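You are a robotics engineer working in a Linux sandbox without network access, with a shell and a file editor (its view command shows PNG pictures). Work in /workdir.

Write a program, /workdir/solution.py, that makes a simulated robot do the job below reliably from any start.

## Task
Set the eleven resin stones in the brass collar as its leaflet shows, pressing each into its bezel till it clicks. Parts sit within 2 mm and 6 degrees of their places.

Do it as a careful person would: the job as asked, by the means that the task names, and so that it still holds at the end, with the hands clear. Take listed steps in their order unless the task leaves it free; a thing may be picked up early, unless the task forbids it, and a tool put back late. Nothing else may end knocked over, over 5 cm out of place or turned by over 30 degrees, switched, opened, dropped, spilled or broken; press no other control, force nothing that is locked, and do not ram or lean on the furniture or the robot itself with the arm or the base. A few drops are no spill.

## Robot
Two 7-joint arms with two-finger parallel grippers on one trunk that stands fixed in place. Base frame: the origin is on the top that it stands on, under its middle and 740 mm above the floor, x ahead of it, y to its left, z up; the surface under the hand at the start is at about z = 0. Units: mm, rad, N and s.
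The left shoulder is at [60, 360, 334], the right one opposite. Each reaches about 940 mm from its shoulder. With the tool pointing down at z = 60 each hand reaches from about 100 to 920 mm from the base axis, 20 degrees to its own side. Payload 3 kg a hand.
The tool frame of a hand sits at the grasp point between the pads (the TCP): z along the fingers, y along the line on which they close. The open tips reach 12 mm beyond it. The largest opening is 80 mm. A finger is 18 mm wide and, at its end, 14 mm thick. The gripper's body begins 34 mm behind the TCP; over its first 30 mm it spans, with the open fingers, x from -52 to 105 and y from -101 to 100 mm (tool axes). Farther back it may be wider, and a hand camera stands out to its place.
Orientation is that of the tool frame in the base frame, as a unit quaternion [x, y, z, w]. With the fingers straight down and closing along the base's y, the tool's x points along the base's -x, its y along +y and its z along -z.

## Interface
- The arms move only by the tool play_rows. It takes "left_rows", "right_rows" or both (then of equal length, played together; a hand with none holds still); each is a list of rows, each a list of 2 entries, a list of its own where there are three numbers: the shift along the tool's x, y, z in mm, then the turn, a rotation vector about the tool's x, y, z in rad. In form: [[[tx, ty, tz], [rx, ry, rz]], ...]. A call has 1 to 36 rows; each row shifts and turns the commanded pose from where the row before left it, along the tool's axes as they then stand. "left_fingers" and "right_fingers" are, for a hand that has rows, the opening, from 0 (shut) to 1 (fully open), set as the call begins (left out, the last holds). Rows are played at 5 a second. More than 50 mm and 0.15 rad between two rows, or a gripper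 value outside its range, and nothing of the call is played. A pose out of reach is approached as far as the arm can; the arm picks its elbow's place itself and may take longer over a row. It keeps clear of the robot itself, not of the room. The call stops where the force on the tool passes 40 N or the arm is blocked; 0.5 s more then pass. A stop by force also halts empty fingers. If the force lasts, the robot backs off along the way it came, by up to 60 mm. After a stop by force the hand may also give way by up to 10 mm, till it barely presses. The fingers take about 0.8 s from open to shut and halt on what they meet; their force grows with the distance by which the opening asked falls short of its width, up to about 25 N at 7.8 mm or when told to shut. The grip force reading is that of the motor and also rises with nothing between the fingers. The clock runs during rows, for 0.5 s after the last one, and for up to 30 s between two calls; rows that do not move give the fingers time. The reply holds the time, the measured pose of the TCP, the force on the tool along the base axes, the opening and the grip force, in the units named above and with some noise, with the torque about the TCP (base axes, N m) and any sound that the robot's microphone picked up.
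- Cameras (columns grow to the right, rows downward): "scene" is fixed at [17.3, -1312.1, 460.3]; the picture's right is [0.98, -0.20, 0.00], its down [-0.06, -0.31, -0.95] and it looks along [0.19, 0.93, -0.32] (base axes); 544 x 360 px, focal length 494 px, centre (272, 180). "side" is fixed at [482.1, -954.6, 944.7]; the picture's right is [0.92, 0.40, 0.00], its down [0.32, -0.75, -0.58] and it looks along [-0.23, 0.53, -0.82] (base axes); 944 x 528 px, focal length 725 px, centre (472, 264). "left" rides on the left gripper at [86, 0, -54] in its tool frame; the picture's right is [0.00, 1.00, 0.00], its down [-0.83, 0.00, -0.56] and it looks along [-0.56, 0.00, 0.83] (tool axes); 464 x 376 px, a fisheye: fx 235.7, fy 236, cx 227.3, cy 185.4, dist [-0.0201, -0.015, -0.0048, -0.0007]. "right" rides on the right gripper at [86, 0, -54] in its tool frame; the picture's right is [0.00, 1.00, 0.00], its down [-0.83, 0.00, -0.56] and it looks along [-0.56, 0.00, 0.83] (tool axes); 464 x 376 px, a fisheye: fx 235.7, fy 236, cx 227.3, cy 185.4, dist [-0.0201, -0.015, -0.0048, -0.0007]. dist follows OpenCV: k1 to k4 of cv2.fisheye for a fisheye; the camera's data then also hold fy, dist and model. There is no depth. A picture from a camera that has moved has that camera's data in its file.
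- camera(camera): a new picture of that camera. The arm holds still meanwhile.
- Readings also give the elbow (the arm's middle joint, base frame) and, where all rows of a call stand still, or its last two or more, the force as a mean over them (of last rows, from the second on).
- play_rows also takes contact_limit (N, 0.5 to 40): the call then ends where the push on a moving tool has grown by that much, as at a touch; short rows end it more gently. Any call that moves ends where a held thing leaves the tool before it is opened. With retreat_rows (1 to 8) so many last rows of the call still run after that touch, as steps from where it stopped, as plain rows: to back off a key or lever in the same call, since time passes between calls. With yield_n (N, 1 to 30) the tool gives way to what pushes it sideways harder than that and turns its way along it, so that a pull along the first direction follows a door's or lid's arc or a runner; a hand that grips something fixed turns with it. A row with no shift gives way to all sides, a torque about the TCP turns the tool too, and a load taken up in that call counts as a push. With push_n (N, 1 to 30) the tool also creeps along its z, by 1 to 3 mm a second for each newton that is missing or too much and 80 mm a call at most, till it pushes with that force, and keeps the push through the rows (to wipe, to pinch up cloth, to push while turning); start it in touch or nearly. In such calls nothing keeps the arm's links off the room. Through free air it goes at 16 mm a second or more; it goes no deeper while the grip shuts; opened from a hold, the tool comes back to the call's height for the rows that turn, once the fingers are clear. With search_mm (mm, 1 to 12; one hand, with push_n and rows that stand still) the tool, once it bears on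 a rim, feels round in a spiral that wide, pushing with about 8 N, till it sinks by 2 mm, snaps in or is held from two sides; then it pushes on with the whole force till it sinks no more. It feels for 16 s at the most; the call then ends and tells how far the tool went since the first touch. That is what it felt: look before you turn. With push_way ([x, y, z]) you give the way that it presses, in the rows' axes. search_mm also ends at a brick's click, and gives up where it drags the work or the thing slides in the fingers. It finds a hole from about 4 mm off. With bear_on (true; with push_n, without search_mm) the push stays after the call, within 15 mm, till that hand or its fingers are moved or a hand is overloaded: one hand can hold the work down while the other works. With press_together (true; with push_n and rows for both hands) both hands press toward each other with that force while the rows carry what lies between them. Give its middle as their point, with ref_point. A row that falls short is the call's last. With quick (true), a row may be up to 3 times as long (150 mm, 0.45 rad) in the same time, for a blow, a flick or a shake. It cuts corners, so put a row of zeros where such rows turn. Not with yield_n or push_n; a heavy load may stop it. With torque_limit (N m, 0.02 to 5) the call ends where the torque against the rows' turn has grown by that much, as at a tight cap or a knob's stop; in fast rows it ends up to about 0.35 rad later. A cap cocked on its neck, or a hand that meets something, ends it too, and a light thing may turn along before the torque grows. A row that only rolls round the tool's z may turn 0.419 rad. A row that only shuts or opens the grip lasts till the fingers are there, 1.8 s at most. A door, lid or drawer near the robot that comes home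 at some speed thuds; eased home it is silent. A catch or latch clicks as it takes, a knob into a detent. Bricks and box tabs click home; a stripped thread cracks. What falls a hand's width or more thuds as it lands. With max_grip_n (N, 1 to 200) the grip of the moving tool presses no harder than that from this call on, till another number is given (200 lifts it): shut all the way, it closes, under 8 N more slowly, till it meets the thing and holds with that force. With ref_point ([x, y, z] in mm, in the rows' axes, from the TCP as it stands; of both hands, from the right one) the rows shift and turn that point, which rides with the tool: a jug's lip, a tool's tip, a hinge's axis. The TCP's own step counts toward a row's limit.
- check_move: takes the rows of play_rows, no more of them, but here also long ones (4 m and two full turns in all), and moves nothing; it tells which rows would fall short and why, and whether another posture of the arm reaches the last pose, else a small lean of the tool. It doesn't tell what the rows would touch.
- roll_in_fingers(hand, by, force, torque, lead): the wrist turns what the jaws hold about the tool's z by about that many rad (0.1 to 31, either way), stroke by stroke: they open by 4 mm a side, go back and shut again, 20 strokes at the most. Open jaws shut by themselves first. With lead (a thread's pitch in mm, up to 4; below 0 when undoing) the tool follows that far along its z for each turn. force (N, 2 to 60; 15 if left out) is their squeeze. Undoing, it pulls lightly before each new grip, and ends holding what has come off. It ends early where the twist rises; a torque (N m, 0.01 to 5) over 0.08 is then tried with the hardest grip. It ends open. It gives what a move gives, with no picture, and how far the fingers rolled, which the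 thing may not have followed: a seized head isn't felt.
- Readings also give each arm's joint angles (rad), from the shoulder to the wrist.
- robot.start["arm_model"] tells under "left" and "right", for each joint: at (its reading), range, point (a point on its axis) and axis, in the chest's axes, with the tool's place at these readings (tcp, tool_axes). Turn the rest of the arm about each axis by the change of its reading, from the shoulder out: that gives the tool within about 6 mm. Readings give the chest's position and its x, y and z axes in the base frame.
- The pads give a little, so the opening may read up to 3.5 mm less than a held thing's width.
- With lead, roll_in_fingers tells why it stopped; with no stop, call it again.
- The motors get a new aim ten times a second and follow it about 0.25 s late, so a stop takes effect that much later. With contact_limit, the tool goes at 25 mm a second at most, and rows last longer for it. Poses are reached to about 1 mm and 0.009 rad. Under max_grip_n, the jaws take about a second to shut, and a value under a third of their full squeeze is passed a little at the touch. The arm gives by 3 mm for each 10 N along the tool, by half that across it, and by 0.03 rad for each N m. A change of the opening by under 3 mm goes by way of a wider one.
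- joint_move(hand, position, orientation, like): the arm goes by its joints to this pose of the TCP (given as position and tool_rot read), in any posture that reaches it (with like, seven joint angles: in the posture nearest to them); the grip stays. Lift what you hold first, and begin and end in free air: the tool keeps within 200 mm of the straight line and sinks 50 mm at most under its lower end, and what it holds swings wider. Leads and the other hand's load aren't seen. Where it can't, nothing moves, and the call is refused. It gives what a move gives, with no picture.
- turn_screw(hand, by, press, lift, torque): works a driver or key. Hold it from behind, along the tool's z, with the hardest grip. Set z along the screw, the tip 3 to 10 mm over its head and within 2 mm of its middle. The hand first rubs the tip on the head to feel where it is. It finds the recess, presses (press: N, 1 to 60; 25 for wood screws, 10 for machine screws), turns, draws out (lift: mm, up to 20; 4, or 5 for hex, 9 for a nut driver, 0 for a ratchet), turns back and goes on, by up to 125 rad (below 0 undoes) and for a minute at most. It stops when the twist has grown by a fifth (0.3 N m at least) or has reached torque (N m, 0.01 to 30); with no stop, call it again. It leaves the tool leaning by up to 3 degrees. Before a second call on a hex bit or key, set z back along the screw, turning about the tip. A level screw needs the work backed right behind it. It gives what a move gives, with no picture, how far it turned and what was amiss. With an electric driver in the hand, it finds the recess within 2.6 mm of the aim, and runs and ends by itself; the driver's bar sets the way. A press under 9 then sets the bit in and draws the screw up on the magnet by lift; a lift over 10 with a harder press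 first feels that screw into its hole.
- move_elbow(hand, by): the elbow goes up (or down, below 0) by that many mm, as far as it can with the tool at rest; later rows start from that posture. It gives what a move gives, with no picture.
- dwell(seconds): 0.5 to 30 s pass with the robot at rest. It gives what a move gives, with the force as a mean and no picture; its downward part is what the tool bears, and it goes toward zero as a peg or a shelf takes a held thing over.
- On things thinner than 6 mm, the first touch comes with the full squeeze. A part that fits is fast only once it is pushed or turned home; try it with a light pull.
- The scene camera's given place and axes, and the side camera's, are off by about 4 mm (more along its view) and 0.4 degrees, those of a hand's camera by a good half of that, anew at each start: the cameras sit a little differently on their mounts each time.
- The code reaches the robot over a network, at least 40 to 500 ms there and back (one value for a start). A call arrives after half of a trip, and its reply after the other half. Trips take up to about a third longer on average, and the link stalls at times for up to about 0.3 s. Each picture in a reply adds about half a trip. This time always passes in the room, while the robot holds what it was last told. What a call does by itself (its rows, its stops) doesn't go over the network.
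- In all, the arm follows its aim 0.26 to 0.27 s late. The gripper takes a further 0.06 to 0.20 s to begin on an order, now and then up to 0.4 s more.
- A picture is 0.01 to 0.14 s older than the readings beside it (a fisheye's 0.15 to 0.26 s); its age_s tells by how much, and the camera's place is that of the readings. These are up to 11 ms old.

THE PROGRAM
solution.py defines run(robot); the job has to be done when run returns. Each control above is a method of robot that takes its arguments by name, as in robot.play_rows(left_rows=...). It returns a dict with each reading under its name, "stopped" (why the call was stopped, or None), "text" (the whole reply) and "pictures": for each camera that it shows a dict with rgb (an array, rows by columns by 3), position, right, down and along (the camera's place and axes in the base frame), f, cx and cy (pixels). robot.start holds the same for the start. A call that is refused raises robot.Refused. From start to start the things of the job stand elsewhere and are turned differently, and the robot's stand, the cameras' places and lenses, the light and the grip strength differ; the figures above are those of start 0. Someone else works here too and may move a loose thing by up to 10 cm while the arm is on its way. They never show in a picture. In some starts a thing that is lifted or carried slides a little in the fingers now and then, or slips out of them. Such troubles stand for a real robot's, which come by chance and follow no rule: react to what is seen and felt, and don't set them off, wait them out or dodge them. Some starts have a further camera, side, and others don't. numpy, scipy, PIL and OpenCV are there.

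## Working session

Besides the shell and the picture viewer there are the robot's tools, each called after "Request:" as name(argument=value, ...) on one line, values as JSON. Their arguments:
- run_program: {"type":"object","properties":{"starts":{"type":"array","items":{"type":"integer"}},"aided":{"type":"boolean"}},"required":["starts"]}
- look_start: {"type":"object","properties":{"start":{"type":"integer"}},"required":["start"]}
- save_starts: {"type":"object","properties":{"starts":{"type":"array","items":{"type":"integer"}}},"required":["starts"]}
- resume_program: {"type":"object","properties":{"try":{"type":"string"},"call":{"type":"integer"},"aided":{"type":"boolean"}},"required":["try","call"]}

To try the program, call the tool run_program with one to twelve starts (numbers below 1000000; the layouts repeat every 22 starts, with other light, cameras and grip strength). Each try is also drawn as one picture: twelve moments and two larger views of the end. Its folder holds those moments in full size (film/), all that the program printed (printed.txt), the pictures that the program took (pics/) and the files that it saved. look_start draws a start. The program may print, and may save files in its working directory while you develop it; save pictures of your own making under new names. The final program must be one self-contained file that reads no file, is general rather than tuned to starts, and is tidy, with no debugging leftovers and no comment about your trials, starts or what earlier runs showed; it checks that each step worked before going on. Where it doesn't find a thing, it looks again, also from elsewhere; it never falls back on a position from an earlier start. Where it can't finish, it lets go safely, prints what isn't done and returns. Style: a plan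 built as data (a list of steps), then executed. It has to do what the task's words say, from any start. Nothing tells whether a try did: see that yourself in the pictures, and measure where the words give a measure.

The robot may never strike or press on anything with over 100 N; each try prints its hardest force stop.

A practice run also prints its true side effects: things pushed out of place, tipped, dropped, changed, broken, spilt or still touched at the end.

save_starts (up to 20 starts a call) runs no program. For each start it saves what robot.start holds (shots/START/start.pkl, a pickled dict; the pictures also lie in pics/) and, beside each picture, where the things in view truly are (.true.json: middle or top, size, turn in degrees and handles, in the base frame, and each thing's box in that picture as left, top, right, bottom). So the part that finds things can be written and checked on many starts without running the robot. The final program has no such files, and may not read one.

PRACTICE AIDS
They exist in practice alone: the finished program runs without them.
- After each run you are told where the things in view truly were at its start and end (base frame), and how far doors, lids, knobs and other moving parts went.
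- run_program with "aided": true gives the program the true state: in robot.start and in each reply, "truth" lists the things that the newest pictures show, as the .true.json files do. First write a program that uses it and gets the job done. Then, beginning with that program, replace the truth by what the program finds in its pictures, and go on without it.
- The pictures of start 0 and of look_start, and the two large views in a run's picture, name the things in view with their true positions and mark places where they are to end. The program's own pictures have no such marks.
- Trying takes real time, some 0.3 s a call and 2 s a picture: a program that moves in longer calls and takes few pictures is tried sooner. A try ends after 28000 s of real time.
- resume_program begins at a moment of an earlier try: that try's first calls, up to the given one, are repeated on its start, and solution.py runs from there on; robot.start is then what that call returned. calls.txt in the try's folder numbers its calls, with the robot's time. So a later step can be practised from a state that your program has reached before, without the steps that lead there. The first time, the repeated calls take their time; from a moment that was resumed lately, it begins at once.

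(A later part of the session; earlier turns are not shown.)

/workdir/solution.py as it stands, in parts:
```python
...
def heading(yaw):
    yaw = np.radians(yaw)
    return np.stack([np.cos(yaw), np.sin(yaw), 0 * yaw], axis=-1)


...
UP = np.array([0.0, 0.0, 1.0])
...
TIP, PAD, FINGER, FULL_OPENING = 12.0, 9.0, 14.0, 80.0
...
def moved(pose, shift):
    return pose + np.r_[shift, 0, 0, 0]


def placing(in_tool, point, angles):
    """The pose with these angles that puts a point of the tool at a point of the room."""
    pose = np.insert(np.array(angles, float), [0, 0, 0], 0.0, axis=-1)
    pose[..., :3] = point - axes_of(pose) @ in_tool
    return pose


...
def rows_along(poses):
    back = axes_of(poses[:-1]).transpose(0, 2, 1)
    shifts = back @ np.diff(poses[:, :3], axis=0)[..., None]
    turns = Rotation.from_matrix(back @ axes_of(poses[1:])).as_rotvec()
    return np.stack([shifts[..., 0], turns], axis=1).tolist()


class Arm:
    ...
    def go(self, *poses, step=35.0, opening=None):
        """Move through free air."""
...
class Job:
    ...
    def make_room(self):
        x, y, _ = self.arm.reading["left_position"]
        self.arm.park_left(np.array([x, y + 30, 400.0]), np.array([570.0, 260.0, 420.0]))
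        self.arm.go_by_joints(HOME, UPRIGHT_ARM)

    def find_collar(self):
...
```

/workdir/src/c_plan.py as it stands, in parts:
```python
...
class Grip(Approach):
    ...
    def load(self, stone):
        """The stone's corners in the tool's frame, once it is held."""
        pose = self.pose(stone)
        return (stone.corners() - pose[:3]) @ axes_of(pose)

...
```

```bash
cd /workdir; cat src/e_job.py
```

```text
# The job ------------------------------------------------------------------------------------

HIGH_VIEWS = [np.array([385.0, y, 300.0, 0.0, 25.0, 0.0]) for y in (-300, -450, -130, 20)]
HOME = HIGH_VIEWS[0]
UPRIGHT_ARM = [0.2, -0.3, 0.0, 2.4, 0.0, 1.4, 0.2]     # joint angles with the elbow on top
OBLIQUE_PITCH = 15.0    # below this pitch the camera sees a stone under the fingers too obliquely
ABOVE_BEZEL = 7.0       # of a stone's foot over its seat, for the last look
IN_BEZEL = 2.9          # a foot nearer to the seat than this has passed the rim
MOST_ASKEW = 4.0        # a stone that is turned by more than this in its bezel is set again


@dataclass(frozen=True)
class Load:
    """A stone in the fingers."""
    cut: Cut
    grip: Grip
    foot: np.ndarray    # in the tool's frame
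    turn: float         # the tool's yaw against the stone's

    def at(self, pose):
        return Stone(self.cut, pose[:3] + axes_of(pose) @ self.foot, pose[3] - self.turn)

    def corners(self, pose):
        """In the tool's frame, if the stone is level at that pose."""
        return (self.at(pose).corners() - pose[:3]) @ axes_of(pose)

    def pose_for(self, foot, yaw):
        return placing(self.foot, foot, (yaw + self.turn, self.grip.pitch, 0))

    def tipped(self):
        """The load as it will lie once the hand has turned it over."""
        cut, grip = self.cut.lying(self.cut.lie - 90), Grip(90.0, TIPPED, lean=0.0, height=3.0)
        pose = grip.pose(Stone(cut, np.zeros(3), 0.0))
        return Load(cut, grip, -pose[:3] @ axes_of(pose), grip.turn)


class Job:
    def __init__(self, robot):
        self.arm = Arm(robot)
        self.board = None   # the collar as first measured; it has some play between the pins
        self.collar = None
        self.loose = []     # stones that lie about
        self.done = []      # bezels that hold their stone
        self.load = None
        self.lean = 0.0     # of the way by which the hand last went down
        self.upset = False  # whether a stone may have fallen or been tipped over
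        self.wary = False   # whether the fingers met something on their last way down

    # Knowing where things are

    def terrain(self, without=None, filled=None):
        stones = [stone for stone in self.loose if stone is not without]
        bezels = self.done if filled is None else filled
        return Terrain(self.board, stones + [self.collar.seated(bezel) for bezel in bezels])

    def observe(self):
        """Take a picture, bring the list of loose stones up to date, and return those seen."""
        shot = self.arm.shot()
        seated = [self.collar.seated(bezel) for bezel in self.done]
        seen = [stone for stone in find_stones(shot, self.board, seated)
                if all(length(stone.foot - other.foot) > 10 for other in seated)]
        if self.upset:
            seen = [way_up(shot, stone) for stone in seen]
        if self.load:
            held = self.load.at(self.arm.pose)
            seen = [s for s in seen if not shot.covers(held, shot.project(s.crown().mean(axis=0)), slack=15)]
        missed = [fit_stone(shot, stone, (4, 3, 2)) for stone in self.loose
                  if shot.faces(stone) and not stone.among(seen, 16)]
        seen += [stone for stone in missed if stone.match > 0.6]
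        sure = [stone for stone in seen if shot.faces(stone)]
        kept = [stone for stone in self.loose if not shot.faces(stone) and not stone.among(sure, 16)]
        self.loose = sure + kept + [s for s in seen if not shot.faces(s) and not s.among(kept, 16)]
        dbg("saw", [f"{s.cut.name[:2]}{s.cut.lie or ''}{s.foot[:2]}{s.yaw:.0f}/{s.match:.2f}" for s in sure], "of", len(self.loose))  #DBG
        return seen

    def look_again(self, stone):
        near = [other for other in self.observe() if other.among([stone], 130)]
        if not near:
            raise Setback(f"the {stone.cut.name} stone is not where it was")
        found = min(near, key=lambda other: length(other.foot - stone.foot))
        period = found.cut.period
        found.yaw = stone.yaw + (wrap(found.yaw - stone.yaw, period) if period else 0)
        self.loose = [found] + [other for other in self.loose if not other.among([found], 15)]
        dbg_stone("look", found)  #DBG
        return found

    def look_closely(self, stone):
        if not any(self.travel(pose) for pose in itertools.islice(viewpoints(stone.foot, self.terrain()), 6)):
            raise Setback(f"there is no close view of the {stone.cut.name} stone")
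        return self.look_again(stone)

    def look_down_on(self, stone):
        """A picture from straight above the stone, where its outline tells its turn best."""
        views = overhead_views(stone.foot, twist_of(self.arm.pose), self.arm.gap, self.terrain())
        any(self.travel(pose) for pose in itertools.islice(views, 4))
        return self.arm.shot()

    def follow_collar(self, shot):
        collar, _, agreeing = fit_collar([shot], self.collar, (4, 2, 2))
        dbg("collar", collar.origin, collar.yaw, agreeing)  #DBG
        if agreeing > 40:
            self.collar = collar

    def view(self, x, y, height, yaw=0.0):
        """Bring the camera over a point of the collar's frame."""
        lens = self.board.to_base([x, y, height])
        return self.travel(placing(LENS, lens, (self.board.yaw + yaw, 25, 0)))

    def wanted(self, cut):
        return sum(bezel.cut is cut and bezel not in self.done for bezel in BEZELS)

    def candidates(self, cut):
        """The loose stones of that cut, no more than are wanted, the surest first."""
        stones = [stone for stone in self.loose if stone.cut.name == cut.name]
        return sorted(stones, key=lambda stone: -stone.match)[:self.wanted(cut)]

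    def nearest(self, cut, point):
        if not self.candidates(cut):
            raise Setback(f"no {cut.name} stone is in sight")
        return min(self.candidates(cut), key=lambda stone: length(stone.foot - point))

    # Getting about

    def travel(self, end, opening=None, then=()):
        """Go to a pose above the work, if there is a way there and on to further poses."""
        self.raise_elbow()
        if opening and opening > self.arm.gap + 15:
            self.arm.set_fingers(opening)       # the check of a move counts the fingers as they stand
        corners = self.load.corners(end) if self.load else None
        widest, wound_up = max(self.arm.gap, opening or 0), False
        for route in itertools.islice(self.terrain().routes(self.arm.pose, end, widest, corners), 3):
            if self.arm.reaches(*route, *then):
                cramped = leeway(chain([self.arm.pose, *route], 20), widest).min() < 30
                self.arm.go(*route, step=18 if cramped else 35, opening=opening)
                return True
            wound_up = length(self.arm.pose[:3] - HOME[:3]) > 20
        return wound_up and self.unwind() and self.travel(end, opening, then)

    def carry(self, place, grip, height):
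        """Take the stone in the fingers over a place; low down if it can be, so that it cannot fall far."""
        arm, terrain = self.arm, self.terrain()
        top, end = self.cleared(), grip.descent(place, self.board)[0]
        corners = self.load.corners(end)
        routes = terrain.routes(top, end, arm.gap, corners) if abs(end[4] - top[4]) < 10 else ()
        route = next((r for r in itertools.islice(routes, 3) if arm.reaches(top, *r, grip.pose(place))), None)
        if route:
            arm.go(*terrain.lowered([arm.pose, top, *route, grip.raised(place, height)], arm.gap, corners))
        else:
            dbg("HIGH carry")  #DBG
            self.rise()
            if not self.travel(end, then=grip.work(place)):
                return False
        self.lean = grip.lean
        return True

    def raise_elbow(self):
        """Bring the elbow back on top if the shoulder has turned over or it has swung out to the side."""
        if abs(self.arm.swivel) > 1.6:
            self.unwind()
        if abs(self.arm.swivel) > 0.9:
            self.arm.move_elbow(200)

    def unwind(self):
        """Rise well clear of the work and go by the joints to the arm's usual posture, if it can be done."""
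        arm = self.arm
        dbg("UNWIND", arm.reading["right_joint angles"])  #DBG
        gates = self.terrain().gates(arm.pose, arm.gap, None)
        gates.sort(key=lambda gate: -leeway(gate[None], arm.gap)[0])
        for gate, pitch in itertools.product(gates, (HOME[4], arm.pose[4])):
            above = np.r_[HOME[:3], bearing_of(HOME) + twist_of(gate), pitch, 0]
            if arm.reaches(gate, above):
                arm.go(gate, above, step=18)
                arm.go_by_joints(HOME, UPRIGHT_ARM)
                return True
        dbg("UNWIND failed")  #DBG
        return False

    def approach(self, stone, options):
        """Hover over a stone by one of the options, till a last picture agrees with the plan.

        Returns the option, or None if none will do, and the stone as last seen.
        """
        for _ in range(4):
            for way in itertools.islice(options(stone), 15):
                if self.travel(way.descent(stone, self.board)[0], way.opening(stone), way.work(stone)):
                    break
            else:
                return None, stone
            self.lean, planned = way.lean, stone
            if way.pose(stone)[4] > OBLIQUE_PITCH:
                stone = self.look_again(stone)
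            if length(stone.foot - planned.foot) > 15:
                stone = self.look_closely(stone)
            unchanged = stone.cut == planned.cut and length(stone.foot - planned.foot) < 4
            if unchanged and way.fits(stone, self.terrain(stone), way.least_margin):
                dbg("WAY", way)  #DBG
                return way, stone
        raise Setback(f"no two pictures of the {stone.cut.name} stone agree")

    def cleared(self):
        """The pose, back along the way down, that has the fingertips at the height for travel."""
        pose = self.arm.pose
        lowest = carried(np.vstack(fingers(self.arm.gap)), pose[None])[..., 2].min()
        return moved(pose, max(self.board.origin[2] + TRAVEL_HEIGHT - lowest, 0) * slant(pose, self.lean))

    def rise(self):
        if self.cleared()[2] > self.arm.pose[2] + 3:
            self.arm.go(self.cleared(), step=12)

    # Handling a stone

    def hover(self, stone, grip):
        if not self.travel(grip.descent(stone, self.board)[0], grip.opening(stone)):
            raise Setback(f"there is no way to the place of the {stone.cut.name} stone")
        self.lean = grip.lean

    def grasp(self, stone, grip):
        arm, pose = self.arm, grip.pose(stone)
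        arm.go(grip.raised(stone, 14))
        arm.settle(grip.raised(stone, 14), 1.0)
        self.wary = arm.feel(moved(pose, 0.5 * UP), limit=5, step=2.0) and arm.pose[2] > pose[2] + 2
        if self.wary:
            raise Setback(f"the fingers met something beside the {stone.cut.name} stone")
        arm.settle(pose, 1.0)
        arm.set_fingers(0)
        if not -5 < arm.gap - stone.cut.width(grip.turn) < 2.5:
            raise Setback(f"the fingers shut to {arm.gap:.0f} mm on the {stone.cut.name} stone")
        foot = (stone.foot - arm.pose[:3]) @ axes_of(arm.pose) * [1, 0, 1]
        turn = grip.turn + (0 if stone.cut.sides else wrap(arm.pose[3] - pose[3]))
        self.load = Load(stone.cut, grip, foot, turn)

    def comes_free(self):
        """Lift the gripped stone a little; if the collar comes with it, put it back and let go."""
        low = self.arm.pose
        self.arm.go(moved(low, 5 * UP), step=2)
        if self.arm.weight() < 0.5:
            return True
        self.arm.feel(low)
        self.let_go(1.5)
        return False

    def pick(self, stone, grip):
        self.grasp(stone, grip)
        self.loose.remove(stone)
        if on_plate(*self.board.to_own(stone.foot)[:2]) and not self.comes_free():
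            raise Setback(f"the {stone.cut.name} stone is fast in the collar")
        self.arm.go(grip.raised(stone, CARRY_HEIGHT), step=12)
        self.check_load()

    def check_load(self):
        if self.arm.gap < 8:
            raise Setback(f"the {self.load.cut.name} stone slipped out of the fingers")

    def let_go(self, play):
        self.arm.set_fingers(max(self.arm.gap, self.load.cut.width(self.load.turn)) + 2 * play)
        self.load = None
        self.rise()

    def put_down(self, near, suits=lambda place: True):
        """Lay the stone in the fingers on a free place of the mat, and return that place."""
        arm, load = self.arm, self.load
        places = resting_places(load.cut, load.grip, near, self.terrain())
        for place in itertools.islice(filter(suits, places), 12):
            if self.carry(place, load.grip, CARRY_HEIGHT):
                self.observe()
                if load.grip.fits(place, self.terrain(), 2):
                    break
        else:
            raise Setback(f"there is no place for the {load.cut.name} stone")
        self.check_load()
        arm.go(load.grip.raised(place, 10), step=15)
        arm.feel(load.pose_for(place.foot - 1.5 * UP, place.yaw), limit=3, step=1.0)
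        self.let_go(load.grip.play)
        return place

    def drag(self, stone, drag):
        """Slide a stone under a fingertip, and return the place where it should end."""
        arm, pose = self.arm, drag.pose(stone)
        arm.go(drag.raised(stone, 12), step=12)
        if not arm.feel(moved(pose, 3.5 * UP), limit=3, step=1.2):
            arm.settle(moved(pose, 3.5 * UP))
            if not any(arm.feel(moved(pose, -depth * UP), limit=2, step=0.5) for depth in (6, 10)):
                raise Setback(f"the fingertip missed the {stone.cut.name} stone")
        arm.slide(drag.shift, force=6.0)
        self.rise()
        return replace(stone, foot=stone.foot + drag.shift)

    def grips_for(self, stone, bezel, roomy=False):
        """The grips that lead into that bezel, once the earlier ones are filled."""
        terrain = self.terrain(stone, filled=BEZELS[:BEZELS.index(bezel)])
        return direct_grips(stone, self.collar.seated(bezel), terrain, (4,) if roomy or self.wary else (4, 2))

    def improve(self, stone, bezel):
        """Turn a stone over if it is not upright; else carry it to a better place or, at worst, drag it."""
        def suits(place):
            if place.cut.lie != UPRIGHT:
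                return any(tipping_grips(place, self.terrain(), (4,)))
            return any(self.grips_for(place, bezel, roomy=True))

        self.upset |= stone.cut.lie != UPRIGHT
        for options in (tipping_grips, rough_grips, drags):
            way, stone = self.approach(stone, lambda stone: options(stone, self.terrain(stone)))
            if way and options is drags:
                return self.look_closely(self.drag(stone, way))
            if way:
                self.pick(stone, way)
                self.load = self.load.tipped() if options is tipping_grips else self.load
                near = stone.foot if self.done else self.collar.seated(bezel).foot
                return self.look_closely(self.put_down(near, suits))
        raise Setback(f"the {stone.cut.name} stone lies out of the hand's reach")

    def make_handy(self, stone, bezel):
        if not any(self.grips_for(stone, bezel, roomy=True)):
            stone = self.look_closely(stone)
        for _ in range(6):
            if any(self.grips_for(stone, bezel)):
                return stone
            stone = self.improve(stone, bezel)
        raise Setback(f"the {stone.cut.name} stone does not come within reach")

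    def take(self, bezel):
        """Pick up a stone for that bezel."""
        stone = self.nearest(bezel.cut, self.collar.seated(bezel).foot)
        for _ in range(3):
            stone = self.make_handy(stone, bezel)
            grip, stone = self.approach(stone, lambda stone: self.grips_for(stone, bezel))
            if grip:
                break
            stone = self.improve(stone, bezel)
        else:
            raise Setback(f"there is no grip on the {bezel} stone")
        if stone.cut.oval:
            stone.yaw = fit_stone(self.look_down_on(stone), stone, (4, 3, 2, 2)).yaw
            dbg_stone("above", stone)  #DBG
            self.hover(stone, grip)
        self.pick(stone, grip)

    def bring(self, bezel):
        """Carry the stone over its bezel."""
        target, load = self.collar.seated(bezel), self.load
        setting = setting_grip(target, self.terrain(), load.grip.pitch)
        if not setting:
            raise Setback(f"there is no room at the {bezel} bezel")
        turn = load.turn - load.grip.turn + setting.turn
        self.load = replace(load, grip=replace(load.grip, turn=setting.turn), turn=turn)
        if not self.carry(target, setting, ABOVE_BEZEL + 6):
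            raise Setback(f"there is no way to the {bezel} bezel")

    def over(self, bezel, height, turn=0.0):
        """The pose that holds the stone that far above its seat."""
        target = self.collar.seated(bezel)
        return self.load.pose_for(target.foot + height * UP, target.yaw + turn)

    def line_up(self, bezel):
        """Hold the stone just over its bezel, and measure both in the same picture."""
        arm, load = self.arm, self.load
        arm.go(self.over(bezel, ABOVE_BEZEL + 1), step=10)
        self.check_load()
        shot = arm.shot()
        self.follow_collar(shot)
        expected = load.at(arm.pose)
        seen = fit_stone(shot, expected, (6, 4, 2, 2), slide=heading(arm.pose[3]))
        dbg("held", (seen.foot - expected.foot) @ spin(arm.pose[3]), seen.match)  #DBG
        dbg_stone("expected", expected); dbg_stone("seen", seen)  #DBG
        if seen.match > 0.25:
            slid = seen.foot - expected.foot
            trust = 1.0 if length(slid) > 3 else 0.5
            self.load = replace(load, foot=load.foot + trust * slid @ axes_of(arm.pose))

    def insert(self, bezel):
        """Lower the stone into its bezel and push it home."""
        arm = self.arm
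        arm.sounds.clear()
        arm.settle(self.over(bezel, 5), 0.55)
        arm.feel(self.over(bezel, -3), limit=4, step=0.6)
        dbg("touch", (arm.pose - self.over(bezel, 0))[:3], arm.sounds)  #DBG
        for radius in (2.5, 4):
            if "snap" not in arm.sounds:
                arm.push(14, search_mm=radius)
                dbg("searched", (arm.pose - self.over(bezel, 0))[:3], arm.sounds)  #DBG
        self.check_load()
        if arm.pose[2] > self.over(bezel, IN_BEZEL + 2 * ("snap" in arm.sounds))[2]:
            raise Setback(f"the {bezel} stone does not go into its bezel")
        arm.push(6)
        self.done.append(bezel)

    def clicked_in_by_itself(self, bezel):
        """Count a stone as set if it left the fingers with a click and now shows in its bezel."""
        for stone in self.loose:
            if "snap" in self.arm.sounds and stone.among([self.collar.seated(bezel)], 5):
                self.loose.remove(stone)
                self.done.append(bezel)
                return True
        return False

    def sits_true(self, bezel):
        """Whether the stone in that bezel, seen from above, is in its place and not askew."""
        shot = self.look_down_on(self.collar.seated(bezel))
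        self.follow_collar(shot)
        target = self.collar.seated(bezel)
        seen = fit_stone(shot, target, (4, 3, 2, 2))
        dbg_stone("seated", seen); dbg("off", seen.foot - target.foot, seen.yaw - target.yaw)  #DBG
        if "snap" not in self.arm.sounds and (seen.match < 0.5 or length(seen.foot - target.foot) > 2.5):
            self.done.remove(bezel)
            raise Setback(f"the {bezel} stone does not lie in its bezel")
        return not bezel.cut.period or seen.match < 0.7 or abs(seen.yaw - target.yaw) < MOST_ASKEW

    def take_out(self, bezel):
        """Lift the stone out of that bezel; False, with empty fingers, if it stays fast."""
        target = self.collar.seated(bezel)
        grip = pulling_grip(target, self.terrain(filled=self.done[:-1]))
        if not grip:
            return False
        self.hover(target, grip)
        self.grasp(target, grip)
        if not self.comes_free():
            return False
        self.done.remove(bezel)
        return True

    def tap(self, spot, force):
        """Come down on a spot with the shut fingertips; returns the height at which they stopped."""
        arm = self.arm
        hover, above, below = (placing([-PAD, 0, TIP], np.r_[spot[:2], z], (self.board.yaw, 25, 0))
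                               for z in (self.board.origin[2] + TRAVEL_HEIGHT, spot[2] + 6, spot[2] - 7))
        if not self.travel(hover, opening=0):
            raise Setback("the collar is out of reach")
        self.lean = 0.0
        arm.go(above, step=10)
        arm.settle(above)
        arm.feel(below, limit=force, step=0.6)
        height = arm.pose[2] - above[2] + 6
        self.rise()
        return height

    # The steps of the plan

    def make_room(self):
        x, y, _ = self.arm.reading["left_position"]
        self.arm.park_left(np.array([x, y + 30, 400.0]), np.array([570.0, 260.0, 420.0]))
        self.arm.go_by_joints(HOME, UPRIGHT_ARM)

    def find_collar(self):
        for pose in HIGH_VIEWS:
            self.arm.go(pose, opening=FULL_OPENING)
            shot = self.arm.shot()
            rough = spot_collar(shot)
            if rough:
                collar, _, agreeing = fit_collar([shot], rough, (4, 3, 2))
                if agreeing > 40:
                    self.board = self.collar = collar
                    return
        raise Setback("the collar is not in sight")

    def feel_board(self):
        """Touch the board inside the collar to learn its height."""
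        offset = self.tap(self.board.to_base(NECK), force=2.5)
        dbg("board", offset)  #DBG
        if abs(offset) > 4.5:
            raise Setback("the board is not at the height expected")
        self.board = self.collar = replace(self.board, origin=self.board.origin + offset * UP)

    def calibrate(self):
        """Measure the collar and the camera's mount together, from several sides."""
        self.arm.set_fingers(FULL_OPENING)
        views = ((9, -45, 175, 60), (-11, 0, 175, 0), (9, 45, 175, -60), (10, 170, 290), (10, -170, 290))
        shots = [self.arm.shot() for view in views if self.view(*view)]
        if len(shots) < 3:
            raise Setback("there are too few views of the collar")
        collar, mount, agreeing = fit_collar(shots, self.collar, (7, 5, 3, 2), self.arm.mount)
        dbg("calibrated", collar.origin, collar.yaw, agreeing); dbg("mount", *mount)  #DBG
        if agreeing < 60:
            raise Setback("the pictures of the collar do not agree")
        self.board, self.collar, self.arm.mount = collar, collar, mount

    def survey(self):
        """Look over the bench until all the stones that are still to be set are known."""
        def missing():
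            return [cut.name for cut in CUTS if len(self.candidates(cut)) < self.wanted(cut)]

        views = [(10, -170, 290), (0, 0, 290), (10, 170, 290)]
        further = [(x, y, 230) for x in (70, -50) for y in (260, 130, 0, -130, -260)]
        for view in views + further:
            if (view in views or missing()) and self.view(*view):
                self.observe()
        if missing():
            raise Setback("stones not in sight: " + ", ".join(missing()))

    def lay_out(self, cut):
        """Make the stones of that cut handy, each on its own side, so that none crosses set ones."""
        def side(stone):
            return self.board.to_own(stone.foot)[1]

        bezels = [bezel for bezel in BEZELS if bezel.cut is cut]
        for bezel, known in zip(bezels, sorted(self.candidates(cut), key=side, reverse=True)):
            stone = self.make_handy(self.nearest(cut, known.foot), bezel)
            if side(stone) * np.sign(bezel.y) < -BOARD[2] / 2:
                self.improve(stone, bezel)

    def set_stone(self, bezel):
        if bezel not in self.done and not self.clicked_in_by_itself(bezel):
            self.arm.sounds.clear()
            self.take(bezel)
            self.bring(bezel)
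            self.line_up(bezel)
            self.insert(bezel)
            self.let_go(1.5)
        true = self.sits_true(bezel)
        if true and self.arm.sounds[-1:] != ["snap"]:
            self.press(bezel)
        if not (true and "snap" in self.arm.sounds) and any(self.take_out(bezel) for _ in range(3)):
            raise Setback(f"the {bezel} stone " + ("did not click" if true else "went in askew"))
        dbg("SET", bezel)  #DBG

    def press(self, bezel):
        height = self.tap(self.collar.seated(bezel).foot + bezel.cut.thickness * UP, force=15)
        dbg("pressed", bezel, height, self.arm.sounds)  #DBG
        if abs(height) > 4:
            raise Setback(f"the {bezel} stone is not at the height of its seat")

    def inspect(self):
        """Check in a picture that every bezel holds its stone."""
        if not self.view(10, 0, 190):
            raise Setback("there is no view of the collar")
        shot = self.arm.shot()
        self.follow_collar(shot)
        for bezel in BEZELS:
            target = self.collar.seated(bezel)
            seen = fit_stone(shot, target)
            dbg("inspect", bezel, seen.foot - target.foot, seen.yaw - target.yaw, seen.match)  #DBG
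            if seen.match < 0.3 or length(seen.foot - target.foot) > 3:
                raise Setback(f"the {bezel} stone does not show in its bezel")

    def withdraw(self):
        if self.board and not self.travel(HOME):
            self.arm.go(moved(self.arm.pose, 60 * UP))

    # After a setback

    def empty_hand(self):
        if self.load and self.arm.gap < 8:
            self.load = None
        if not self.load:
            self.arm.set_fingers(self.arm.gap + 4)
        self.rise()
        if self.load:
            self.put_down(self.arm.pose[:3])

    def lay_down(self):
        """Lower the stone in the fingers onto whatever is below, and let go."""
        if self.load:
            self.arm.feel(moved(self.arm.pose, -self.arm.pose[2] * UP), limit=3, step=2.0)
            self.lean = 0.0
            self.let_go(2.0)


@dataclass(frozen=True)
class Step:
    name: str
    action: object
    arguments: tuple = ()
    attempts: int = 4
    needed: bool = True


PLAN = [
    Step("make room for the right arm", Job.make_room),
    Step("find the collar", Job.find_collar),
    Step("feel the board", Job.feel_board, needed=False),
    Step("measure the collar", Job.calibrate),
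    Step("find the stones", Job.survey, attempts=2, needed=False),
    *[Step(f"lay out the {cut.name} stones", Job.lay_out, (cut,), needed=False) for cut in CUTS],
    *[Step(f"set the {bezel} stone", Job.set_stone, (bezel,), attempts=7) for bezel in BEZELS],
    *[Step(f"make sure of the {bezel} stone", Job.press, (bezel,), attempts=2, needed=False)
      for bezel in BEZELS],
    Step("check the collar", Job.inspect, attempts=2),
]


def succeeds(job, name, action, *arguments):
    try:
        action(job, *arguments)
    except (Setback, job.arm.robot.Refused) as setback:
        print(f"{name}: {setback}")
        dbg("SETBACK", setback)  #DBG
        return False
    return True


def recover(job):
    """Get the fingers empty and the hand clear, and see where the stones are now."""
    job.upset = True
    if not any(succeeds(job, "empty the hand", Job.empty_hand) for _ in range(3)):
        succeeds(job, "lay the stone down", Job.lay_down)
    succeeds(job, "look round", Job.survey)


def carry_out(job, step):
    """Try a step till it works, and put things in order after each failure."""
    for _ in range(step.attempts):
        dbg("=====", step.name, _)  #DBG
        if succeeds(job, step.name, step.action, *step.arguments):
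            return True
        if job.board:
            recover(job)
    return False


def run(robot):
    job, remaining = Job(robot), list(PLAN)
    while remaining and (carry_out(job, remaining[0]) or not remaining[0].needed):
        remaining.pop(0)
    succeeds(job, "withdraw", Job.withdraw)
    if remaining:
        print("Not done: " + "; ".join(step.name for step in remaining if step.needed))
    else:
        print("All eleven stones are set.")
```

```bash
cd /workdir; cat exp6.py pr.py nf.py; cat vp.py; ls runs | tail -40; python vp.py 053_start410 19 15
```

```text
def run(robot):
    job = Job(robot); arm = job.arm
    job.make_room(); job.find_collar()
    C = np.array([66., -354., 0]); out = []
    for b in (33, -40):
        arm.go(np.r_[C[:2] + 260 * heading(b)[:2], 100, b, 35, 0])
        for opening in (20, 36, 52, 80):
            arm.set_fingers(opening)
            for h, tw, pitch in itertools.product((4, 11), (0, 12, -24, 36), (54, 58, 62)):
                side = 1 if tw > 0 else -1
                corner = [-PAD, side * (opening / 2 + 7), TIP]
                P = np.array([placing(corner, C + r * heading(b) + h * UP, (b + tw, pitch, 0)) for r in np.arange(136, 70, -2.)])
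                first = np.array([arm.pose, moved(P[0], 50 * UP + 30 * heading(b))])
                r = robot.check_move(right_rows=rows_along(np.vstack([first, P])))
                line_ = [l for l in r["text"].split("\n") if "fall short" in l]
                out.append((b, opening, h, tw, pitch, P, line_))
    _pickle.dump(out, open("probe.pkl", "wb"))
from tp import *
import re
D=pickle.load(open('runs/051_start317/probe.pkl','rb')); C=np.array([66,-354.])
rows=collections.defaultdict(list)
for b,op,h,tw,p,P,l in D:
    k=int(re.search(r'row (\d+)',l[0]).group(1)) if l else len(P)+2
    i=k-3
    if i<0: rows[b,op,h].append(f"{tw}/{p}:x"); continue
    pose=P[i][None]
    f=length(carried(np.vstack(fingers(op)),pose)[0,:,:2]-C).min(); bd=length(carried(BODY_EDGES,pose)[0,:,:2]-C).min()
    rows[b,op,h].append(f"{tw}/{p}:{136-2*i}f{f:.0f}b{bd:.0f}")
for k,v in rows.items(): print(k,' '.join(v))
from tp import *
c=Collar(np.array([301,-390,0.]),0)
for b in (-90,-60,-30,0,33,60,90):
    out=[]
    for r in (82,86,90,94,98,102,106,112,120):
        s=Stone(BLUE,np.r_[66+r*np.cos(np.radians(b)),-354+r*np.sin(np.radians(b)),0],0.)
        T=Terrain(c,[])
        g=next(rough_grips(s,T),None)
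        if g: out.append(f"{r}:grip{sg(g,s)}"); continue
        try: g=next(drags(s,T),None)
        except Exception as e: out.append(f"{r}:{type(e).__name__}"); continue
        out.append(f"{r}:"+(f"drag{sg(g,s)}" if g else '-'))
    print(b,' '.join(out),flush=True)
import sys,cv2,numpy as np,glob,json
d=glob.glob('runs/'+sys.argv[1]+'*')[0]; T=[]
for k in sys.argv[2:]:
    im=cv2.imread(f'{d}/pics/{k}_right.png'); cv2.putText(im,k,(5,20),0,0.7,(0,255,255),2); T.append(im)
    print(k,json.load(open(f'{d}/pics/{k}_right.json'))['position'])
T+=[T[0]*0]*(-len(T)%3)
cv2.imwrite('v/a.png',np.vstack([np.hstack(T[i:i+3]) for i in range(0,len(T),3)]))
048_start25
048_start317
049_start342
049_start343
049_start344
049_start345
049_start346
049_start347
049_start348
049_start349
049_start350
049_start351
049_start355
049_start359
050_start359
051_start317
052_start400
052_start401
052_start402
052_start403
052_start404
052_start405
052_start406
052_start407
052_start408
052_start409
052_start410
052_start411
053_start359
053_start410
053_start412
053_start413
053_start414
053_start415
053_start416
053_start417
053_start418
053_start419
053_start420
053_start421[ WARN:0@0.020] global loadsave.cpp:275 findDecoder imread_('runs/053_start410/pics/19_right.png'): can't open/read file: check file path/integrity
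Traceback (most recent call last):
  File "/workdir/vp.py", line 5, in <module>
    print(k,json.load(open(f'{d}/pics/{k}_right.json'))['position'])
                      ~~~~^^^^^^^^^^^^^^^^^^^^^^^^^^^^
FileNotFoundError: [Errno 2] No such file or directory: 'runs/053_start410/pics/19_right.json'
```

View /workdir/v/a.png

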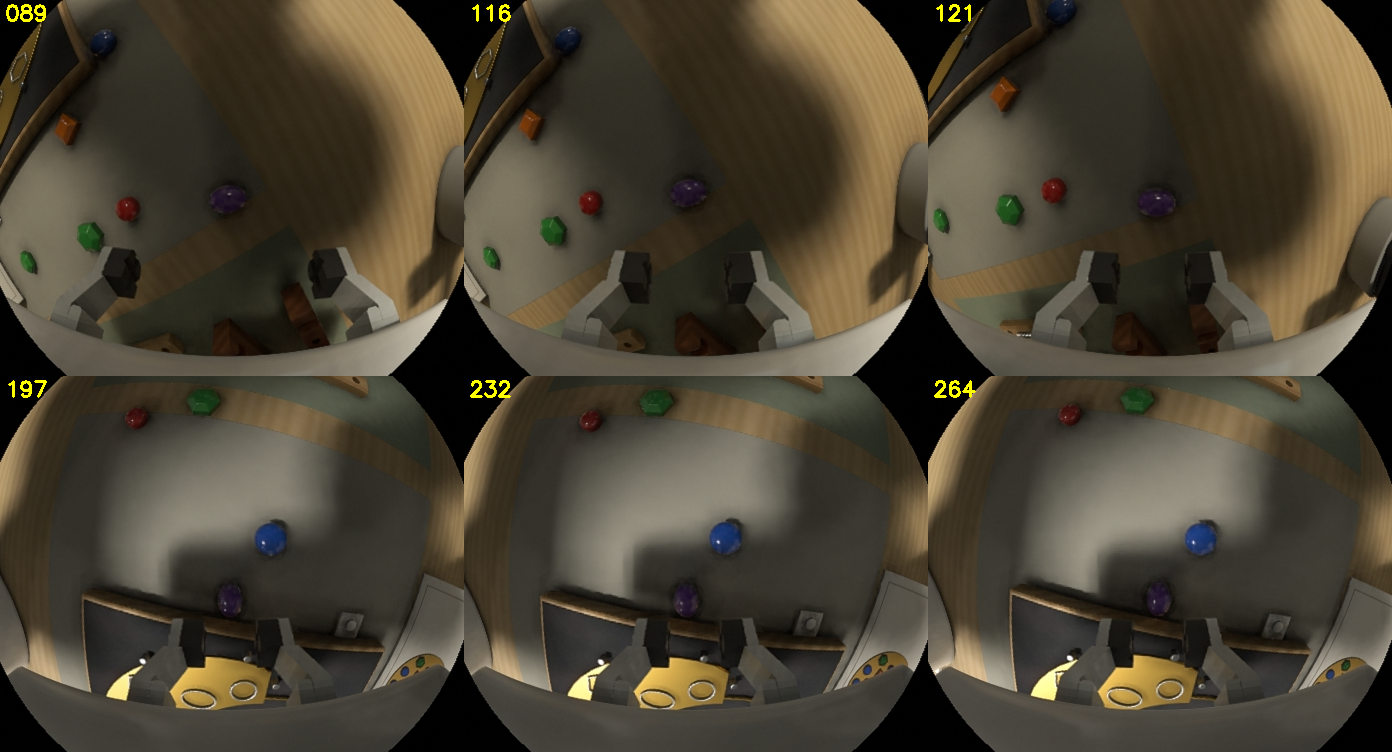

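```bash
cd /workdir; ls runs/053_start410/pics | head -30; python - <<'E'
import pickle,cv2,numpy as np
P=pickle.load(open('runs/053_start410/pics.pkl','rb'))
T=[cv2.resize(P[k]['rgb'][...,::-1],None,fx=1.5,fy=1.5,interpolation=cv2.INTER_CUBIC) for k in (15,19)]
cv2.imwrite('v/a.png',np.hstack(T))
E
python pr.py; python nf.py
```

```text
000_left.json
000_left.png
000_right.json
000_right.png
000_scene.json
000_scene.png
000_side.json
000_side.png
007_right.json
007_right.png
020_right.json
020_right.png
025_right.json
025_right.png
029_right.json
029_right.png
034_right.json
034_right.png
039_right.json
039_right.png
043_right.json
043_right.png
048_right.json
048_right.png
053_right.json
053_right.png
058_right.json
058_right.png
063_right.json
063_right.png
(33, 20, 4) 0/54:106f95b94 0/58:98f88b94 0/62:90f82b95 12/54:104f92b93 12/58:96f85b93 12/62:88f78b93 -24/54:104f92b95 -24/58:96f84b94 -24/62:88f77b94 36/54:100f87b93 36/58:96f84b96 36/62:90f79b96
(33, 20, 11) 0/54:106f95b94 0/58:98f88b94 0/62:90f82b95 12/54:104f92b93 12/58:96f85b93 12/62:92f82b97 -24/54:104f92b95 -24/58:96f84b94 -24/62:96f85b102 36/54:100f87b93 36/58:98f86b98 36/62:98f87b104
(33, 36, 4) 0/54:106f95b94 0/58:98f88b95 0/62:90f82b95 12/54:102f90b94 12/58:94f83b94 12/62:86f76b94 -24/54:100f88b95 -24/58:92f80b94 -24/62:84f73b94 36/54:96f83b95 36/58:92f80b97 36/62:90f79b100
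(33, 36, 11) 0/54:106f95b94 0/58:98f88b95 0/62:90f82b95 12/54:102f90b94 12/58:94f83b94 12/62:92f82b100 -24/54:100f88b95 -24/58:96f84b98 -24/62:96f85b106 36/54:100f87b99 36/58:98f86b103 36/62:98f87b107
(33, 52, 4) 0/54:104f93b94 0/58:96f86b94 0/62:88f80b95 12/54:98f86b93 12/58:92f81b95 12/62:82f72b93 -24/54:96f84b96 -24/58:88f76b95 -24/62:86f75b100 36/54:94f81b97 36/58:92f80b99 36/62:90f79b101
(33, 52, 11) 0/54:104f93b94 0/58:96f86b94 0/62:90f82b97 12/54:98f86b93 12/58:94f83b97 12/62:92f82b103 -24/54:98f86b98 -24/58:96f84b103 -24/62:96f85b110 36/54:100f87b101 36/58:98f86b103 36/62:98f87b107
(33, 80, 4) 0/54:100f89b94 0/58:94f84b96 0/62:84f76b95 12/54:90f78b93 12/58:84f73b94 12/62:80f70b97 -24/54:90f78b100 -24/58:88f76b104 -24/62:86f75b107 36/54:94f81b96 36/58:92f80b98 36/62:90f79b100
(33, 80, 11) 0/54:100f89b94 0/58:94f84b96 0/62:88f80b99 12/54:94f82b96 12/58:94f83b103 12/62:92f82b109 -24/54:98f86b107 -24/58:96f84b111 -24/62:96f85b116 36/54:100f87b101 36/58:98f86b103 36/62:98f87b106
(-40, 20, 4) 0/54:104f93b92 0/58:96f86b92 0/62:88f80b93 12/54:102f90b91 12/58:96f85b93 12/62:86f76b91 -24/54:102f90b93 -24/58:94f82b92 -24/62:86f75b92 36/54:100f87b93 36/58:94f82b94 36/62:86f75b92
(-40, 20, 11) 0/54:104f93b92 0/58:96f86b92 0/62:88f80b93 12/54:102f90b91 12/58:96f85b93 12/62:88f78b93 -24/54:102f90b93 -24/58:94f82b92 -24/62:90f79b96 36/54:100f87b93 36/58:96f84b96 36/62:92f81b98
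(-40, 36, 4) 0/54:104f93b92 0/58:96f86b93 0/62:88f80b93 12/54:102f90b94 12/58:94f83b94 12/62:84f74b92 -24/54:98f86b93 -24/58:90f78b92 -24/62:82f71b92 36/54:94f81b93 36/58:90f78b95 36/62:86f75b97
(-40, 36, 11) 0/54:104f93b92 0/58:96f86b93 0/62:88f80b93 12/54:102f90b94 12/58:94f83b94 12/62:88f78b96 -24/54:98f86b93 -24/58:92f80b94 -24/62:90f79b100 36/54:96f83b95 36/58:96f84b101 36/62:92f81b102
(-40, 52, 4) 0/54:102f91b92 0/58:94f84b92 0/62:86f78b93 12/54:98f86b93 12/58:90f79b93 12/62:80f70b91 -24/54:92f80b92 -24/58:84f72b91 -24/62:80f69b94 36/54:92f79b96 36/58:90f78b98 36/62:86f75b98
(-40, 52, 11) 0/54:102f91b92 0/58:94f84b92 0/62:86f78b93 12/54:98f86b93 12/58:90f79b93 12/62:88f78b99 -24/54:94f82b94 -24/58:92f80b99 -24/62:92f81b106 36/54:96f83b99 36/58:96f84b102 36/62:92f81b102
(-40, 80, 4) 0/54:98f87b92 0/58:90f80b93 0/62:82f74b93 12/54:90f78b93 12/58:84f73b94 12/62:76f66b94 -24/54:88f76b98 -24/58:84f72b100 -24/62:80f69b101 36/54:92f79b95 36/58:90f78b96 36/62:86f75b97
(-40, 80, 11) 0/54:98f87b92 0/58:90f80b93 0/62:84f76b95 12/54:90f78b93 12/58:88f77b98 12/62:88f78b105 -24/54:94f82b103 -24/58:92f80b108 -24/62:92f81b112 36/54:96f83b98 36/58:96f84b101 36/62:92f81b101
-90 82:- 86:- 90:- 94:draga-60p58 98:draga-59p58 102:draga-58p58 106:draga51p58 112:draga44p45 120:draga36p42
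-60 82:- 86:- 90:- 94:draga-59p58 98:draga-58p58 102:draga-58p58 106:draga-58p58 112:draga44p42 120:draga43p42
-30 82:- 86:- 90:- 94:- 98:draga18p58 102:draga17p58 106:draga20p58 112:draga43p42 120:draga46p40
0 82:- 86:- 90:- 94:- 98:draga-49p40 102:draga-44p42 106:draga-44p40r-3 112:draga-47p40r3 120:draga-42p38
33 82:- 86:- 90:- 94:draga-48p58 98:draga-21p58 102:draga-20p58 106:draga-23p58 112:draga-46p42 120:draga-46p38
60 82:- 86:- 90:- 94:draga-55p58 98:draga-54p58 102:draga-54p58 106:draga-53p58 112:draga-39p48 120:draga50p40
90 82:- 86:- 90:- 94:draga48p58 98:draga-25p58 102:draga-24p58r3 106:draga23p58 112:draga-35p48 120:draga50p40
```

View /workdir/v/a.png

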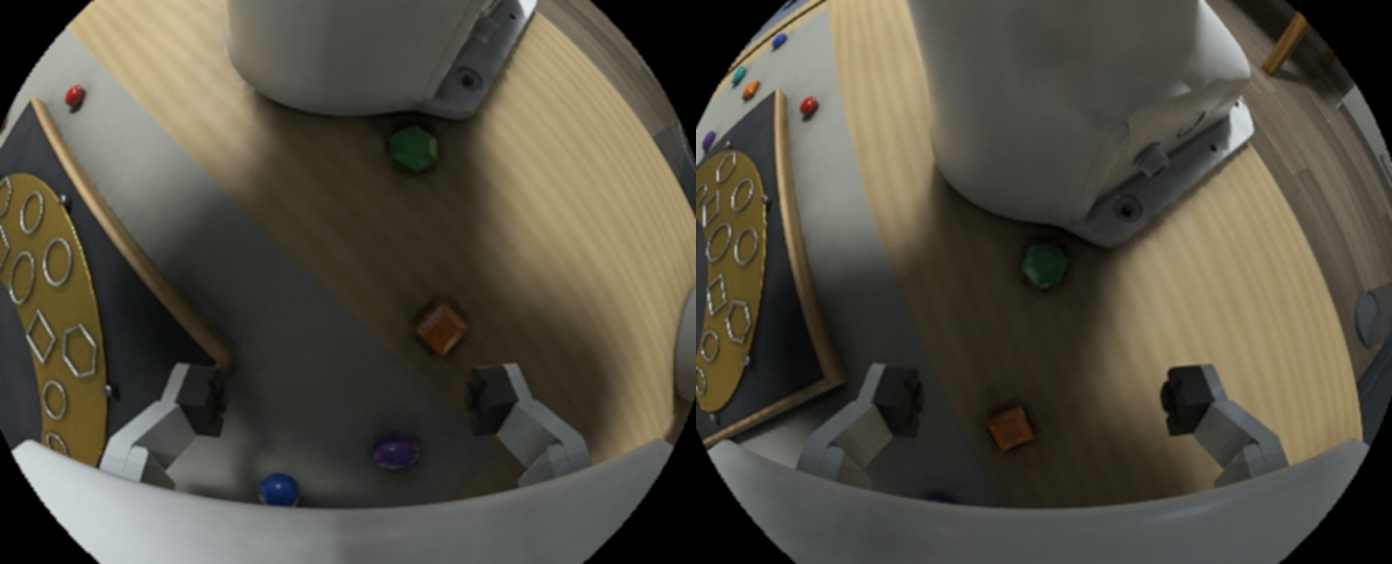

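```bash
cd /workdir; python - <<'E'
import pickle
D=pickle.load(open('runs/051_start317/probe.pkl','rb'))
for d in D[84:96:3]: print(d[:5], d[6])
E
cat > exp7.py <<'E'
def run(robot):
    job = Job(robot); arm = job.arm
    job.make_room(); job.find_collar()
    C = np.array([66., -354., 0]); out = []; rng = np.random.default_rng(0)
    for b in (0, 33, 65, 90, 33, 0, -40, -70):
        arm.go(np.r_[C[:2] + 260 * heading(b)[:2], 100, b, 35, 0])
        for k in range(110):
            side = rng.choice([-1, 1]); tw = side * rng.uniform(-6, 50); pitch = rng.uniform(52, 62); roll = rng.uniform(-6, 6); h = rng.uniform(8, 14)
            corner = [-PAD, side * (40 + 14), TIP]
            P = np.array([placing(corner, C + r * heading(b) + h * UP, (b + tw, pitch, roll)) for r in np.arange(110, 77, -1.)])
            first = np.array([arm.pose, moved(P[0], 50 * UP + 30 * heading(b))])
            r = robot.check_move(right_rows=rows_along(np.vstack([first, P])))
            line_ = [l for l in r["text"].split("\n") if "fall short" in l]
            out.append((b, side, h, tw, pitch, roll, P, line_))
    _pickle.dump(out, open("probe.pkl", "wb"))
E
cat src/[a-e]_*.py exp7.py src/z_dev.py > solution.py; python -c "import solution"
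```

```text
(33, 80, 11, 0, 54) ["right hand would fall short: row 21, 22, 23, 24, 25, 26, 27, 28, 29, 30, 31, 32, 33, 34 (row 21: the arm would meet the robot's body; short by 5.0 mm and 0.0 rad; no clear posture reaches the last pose from here)"]
(33, 80, 11, 12, 54) ["right hand would fall short: row 24, 25, 26, 27, 28, 29, 30, 31, 32, 33, 34 (row 24: the arm would meet the robot's body; short by 5.0 mm and 0.0 rad; no clear posture reaches the last pose from here)"]
(33, 80, 11, -24, 54) ["right hand would fall short: row 22, 23, 24, 25, 26, 27, 28, 29, 30, 31, 32, 33, 34 (row 22: the arm would meet the robot's body; short by 3.0 mm and 0.0 rad; no clear posture reaches the last pose from here)"]
(33, 80, 11, 36, 54) ["right hand would fall short: row 21, 22, 23, 24, 25, 26, 27, 28, 29, 30, 31, 32, 33, 34 (row 21: the arm would meet the robot's body; short by 4.0 mm and 0.0 rad; no clear posture reaches the last pose from here)"]
```

Request:
run_program(starts=[410], aided=true)

```text
start 410: the program ran to its end; ended at 166 s after 894 calls; force stops 0; side effects: none; picture: runs/054_start410/film.png
truly, at the start (base frame, mm): oval teal stone middle [313.0, -642.0, 6.0], turned -4.0 degrees; square orange stone middle [156.0, -206.0, 6.0], turned -92.0 degrees; square orange stone middle [283.0, -575.0, 6.0], turned -114.0 degrees; oval purple stone middle [352.0, -556.0, 6.0], turned -59.0 degrees; oval purple stone middle [215.0, -177.0, 6.0], turned -135.0 degrees; round red stone middle [221.0, -485.0, 6.0], turned -75.0 degrees; round red stone middle [429.0, -132.0, 6.0], turned -96.0 degrees; round blue stone middle [275.0, -201.0, 6.0], turned -99.0 degrees; round blue stone middle [248.0, -645.0, 6.0], turned -75.0 degrees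; six-sided green stone middle [422.0, -194.0, 6.0], turned -101.0 degrees; six-sided green stone middle [178.0, -247.0, 6.0], turned -79.0 degrees; blue thread spool middle [475.0, 90.0, 18.0], turned -90.0 degrees; brass collar middle [358.0, -390.0, 23.0], turned -90.0 degrees; comb bar middle [365.0, -50.0, 10.0], turned -90.0 degrees; warp roller middle [373.0, 10.0, 12.0], turned -90.0 degrees; collar leaflet middle [603.0, -412.0, 133.0], turned -92.0 degrees
truly, at the end (base frame, mm): oval teal stone middle [313.0, -642.0, 6.0], turned -4.0 degrees; square orange stone middle [156.0, -206.0, 6.0], turned -92.0 degrees; square orange stone middle [283.0, -575.0, 6.0], turned -114.0 degrees; oval purple stone middle [352.0, -556.0, 6.0], turned -59.0 degrees; oval purple stone middle [215.0, -177.0, 6.0], turned -135.0 degrees; round red stone middle [221.0, -485.0, 6.0], turned -75.0 degrees; round red stone middle [429.0, -132.0, 6.0], turned -96.0 degrees; round blue stone middle [275.0, -201.0, 6.0], turned -99.0 degrees; round blue stone middle [248.0, -645.0, 6.0], turned -75.0 degrees; six-sided green stone middle [422.0, -194.0, 6.0], turned -101.0 degrees; six-sided green stone middle [178.0, -247.0, 6.0], turned -79.0 degrees; brass collar middle [358.0, -390.0, 23.0], turned -90.0 degrees; purple bead vial middle [290.0, -845.0, 23.0], turned -90.0 degrees; loom leaflet middle [614.0, 205.0, 133.0], turned -90.0 degrees; white bead pot middle [475.0, 263.0, 16.0], turned -90.0 degrees; yellow thread spool middle [475.0, 320.0, 18.0], turned -90.0 degrees
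```

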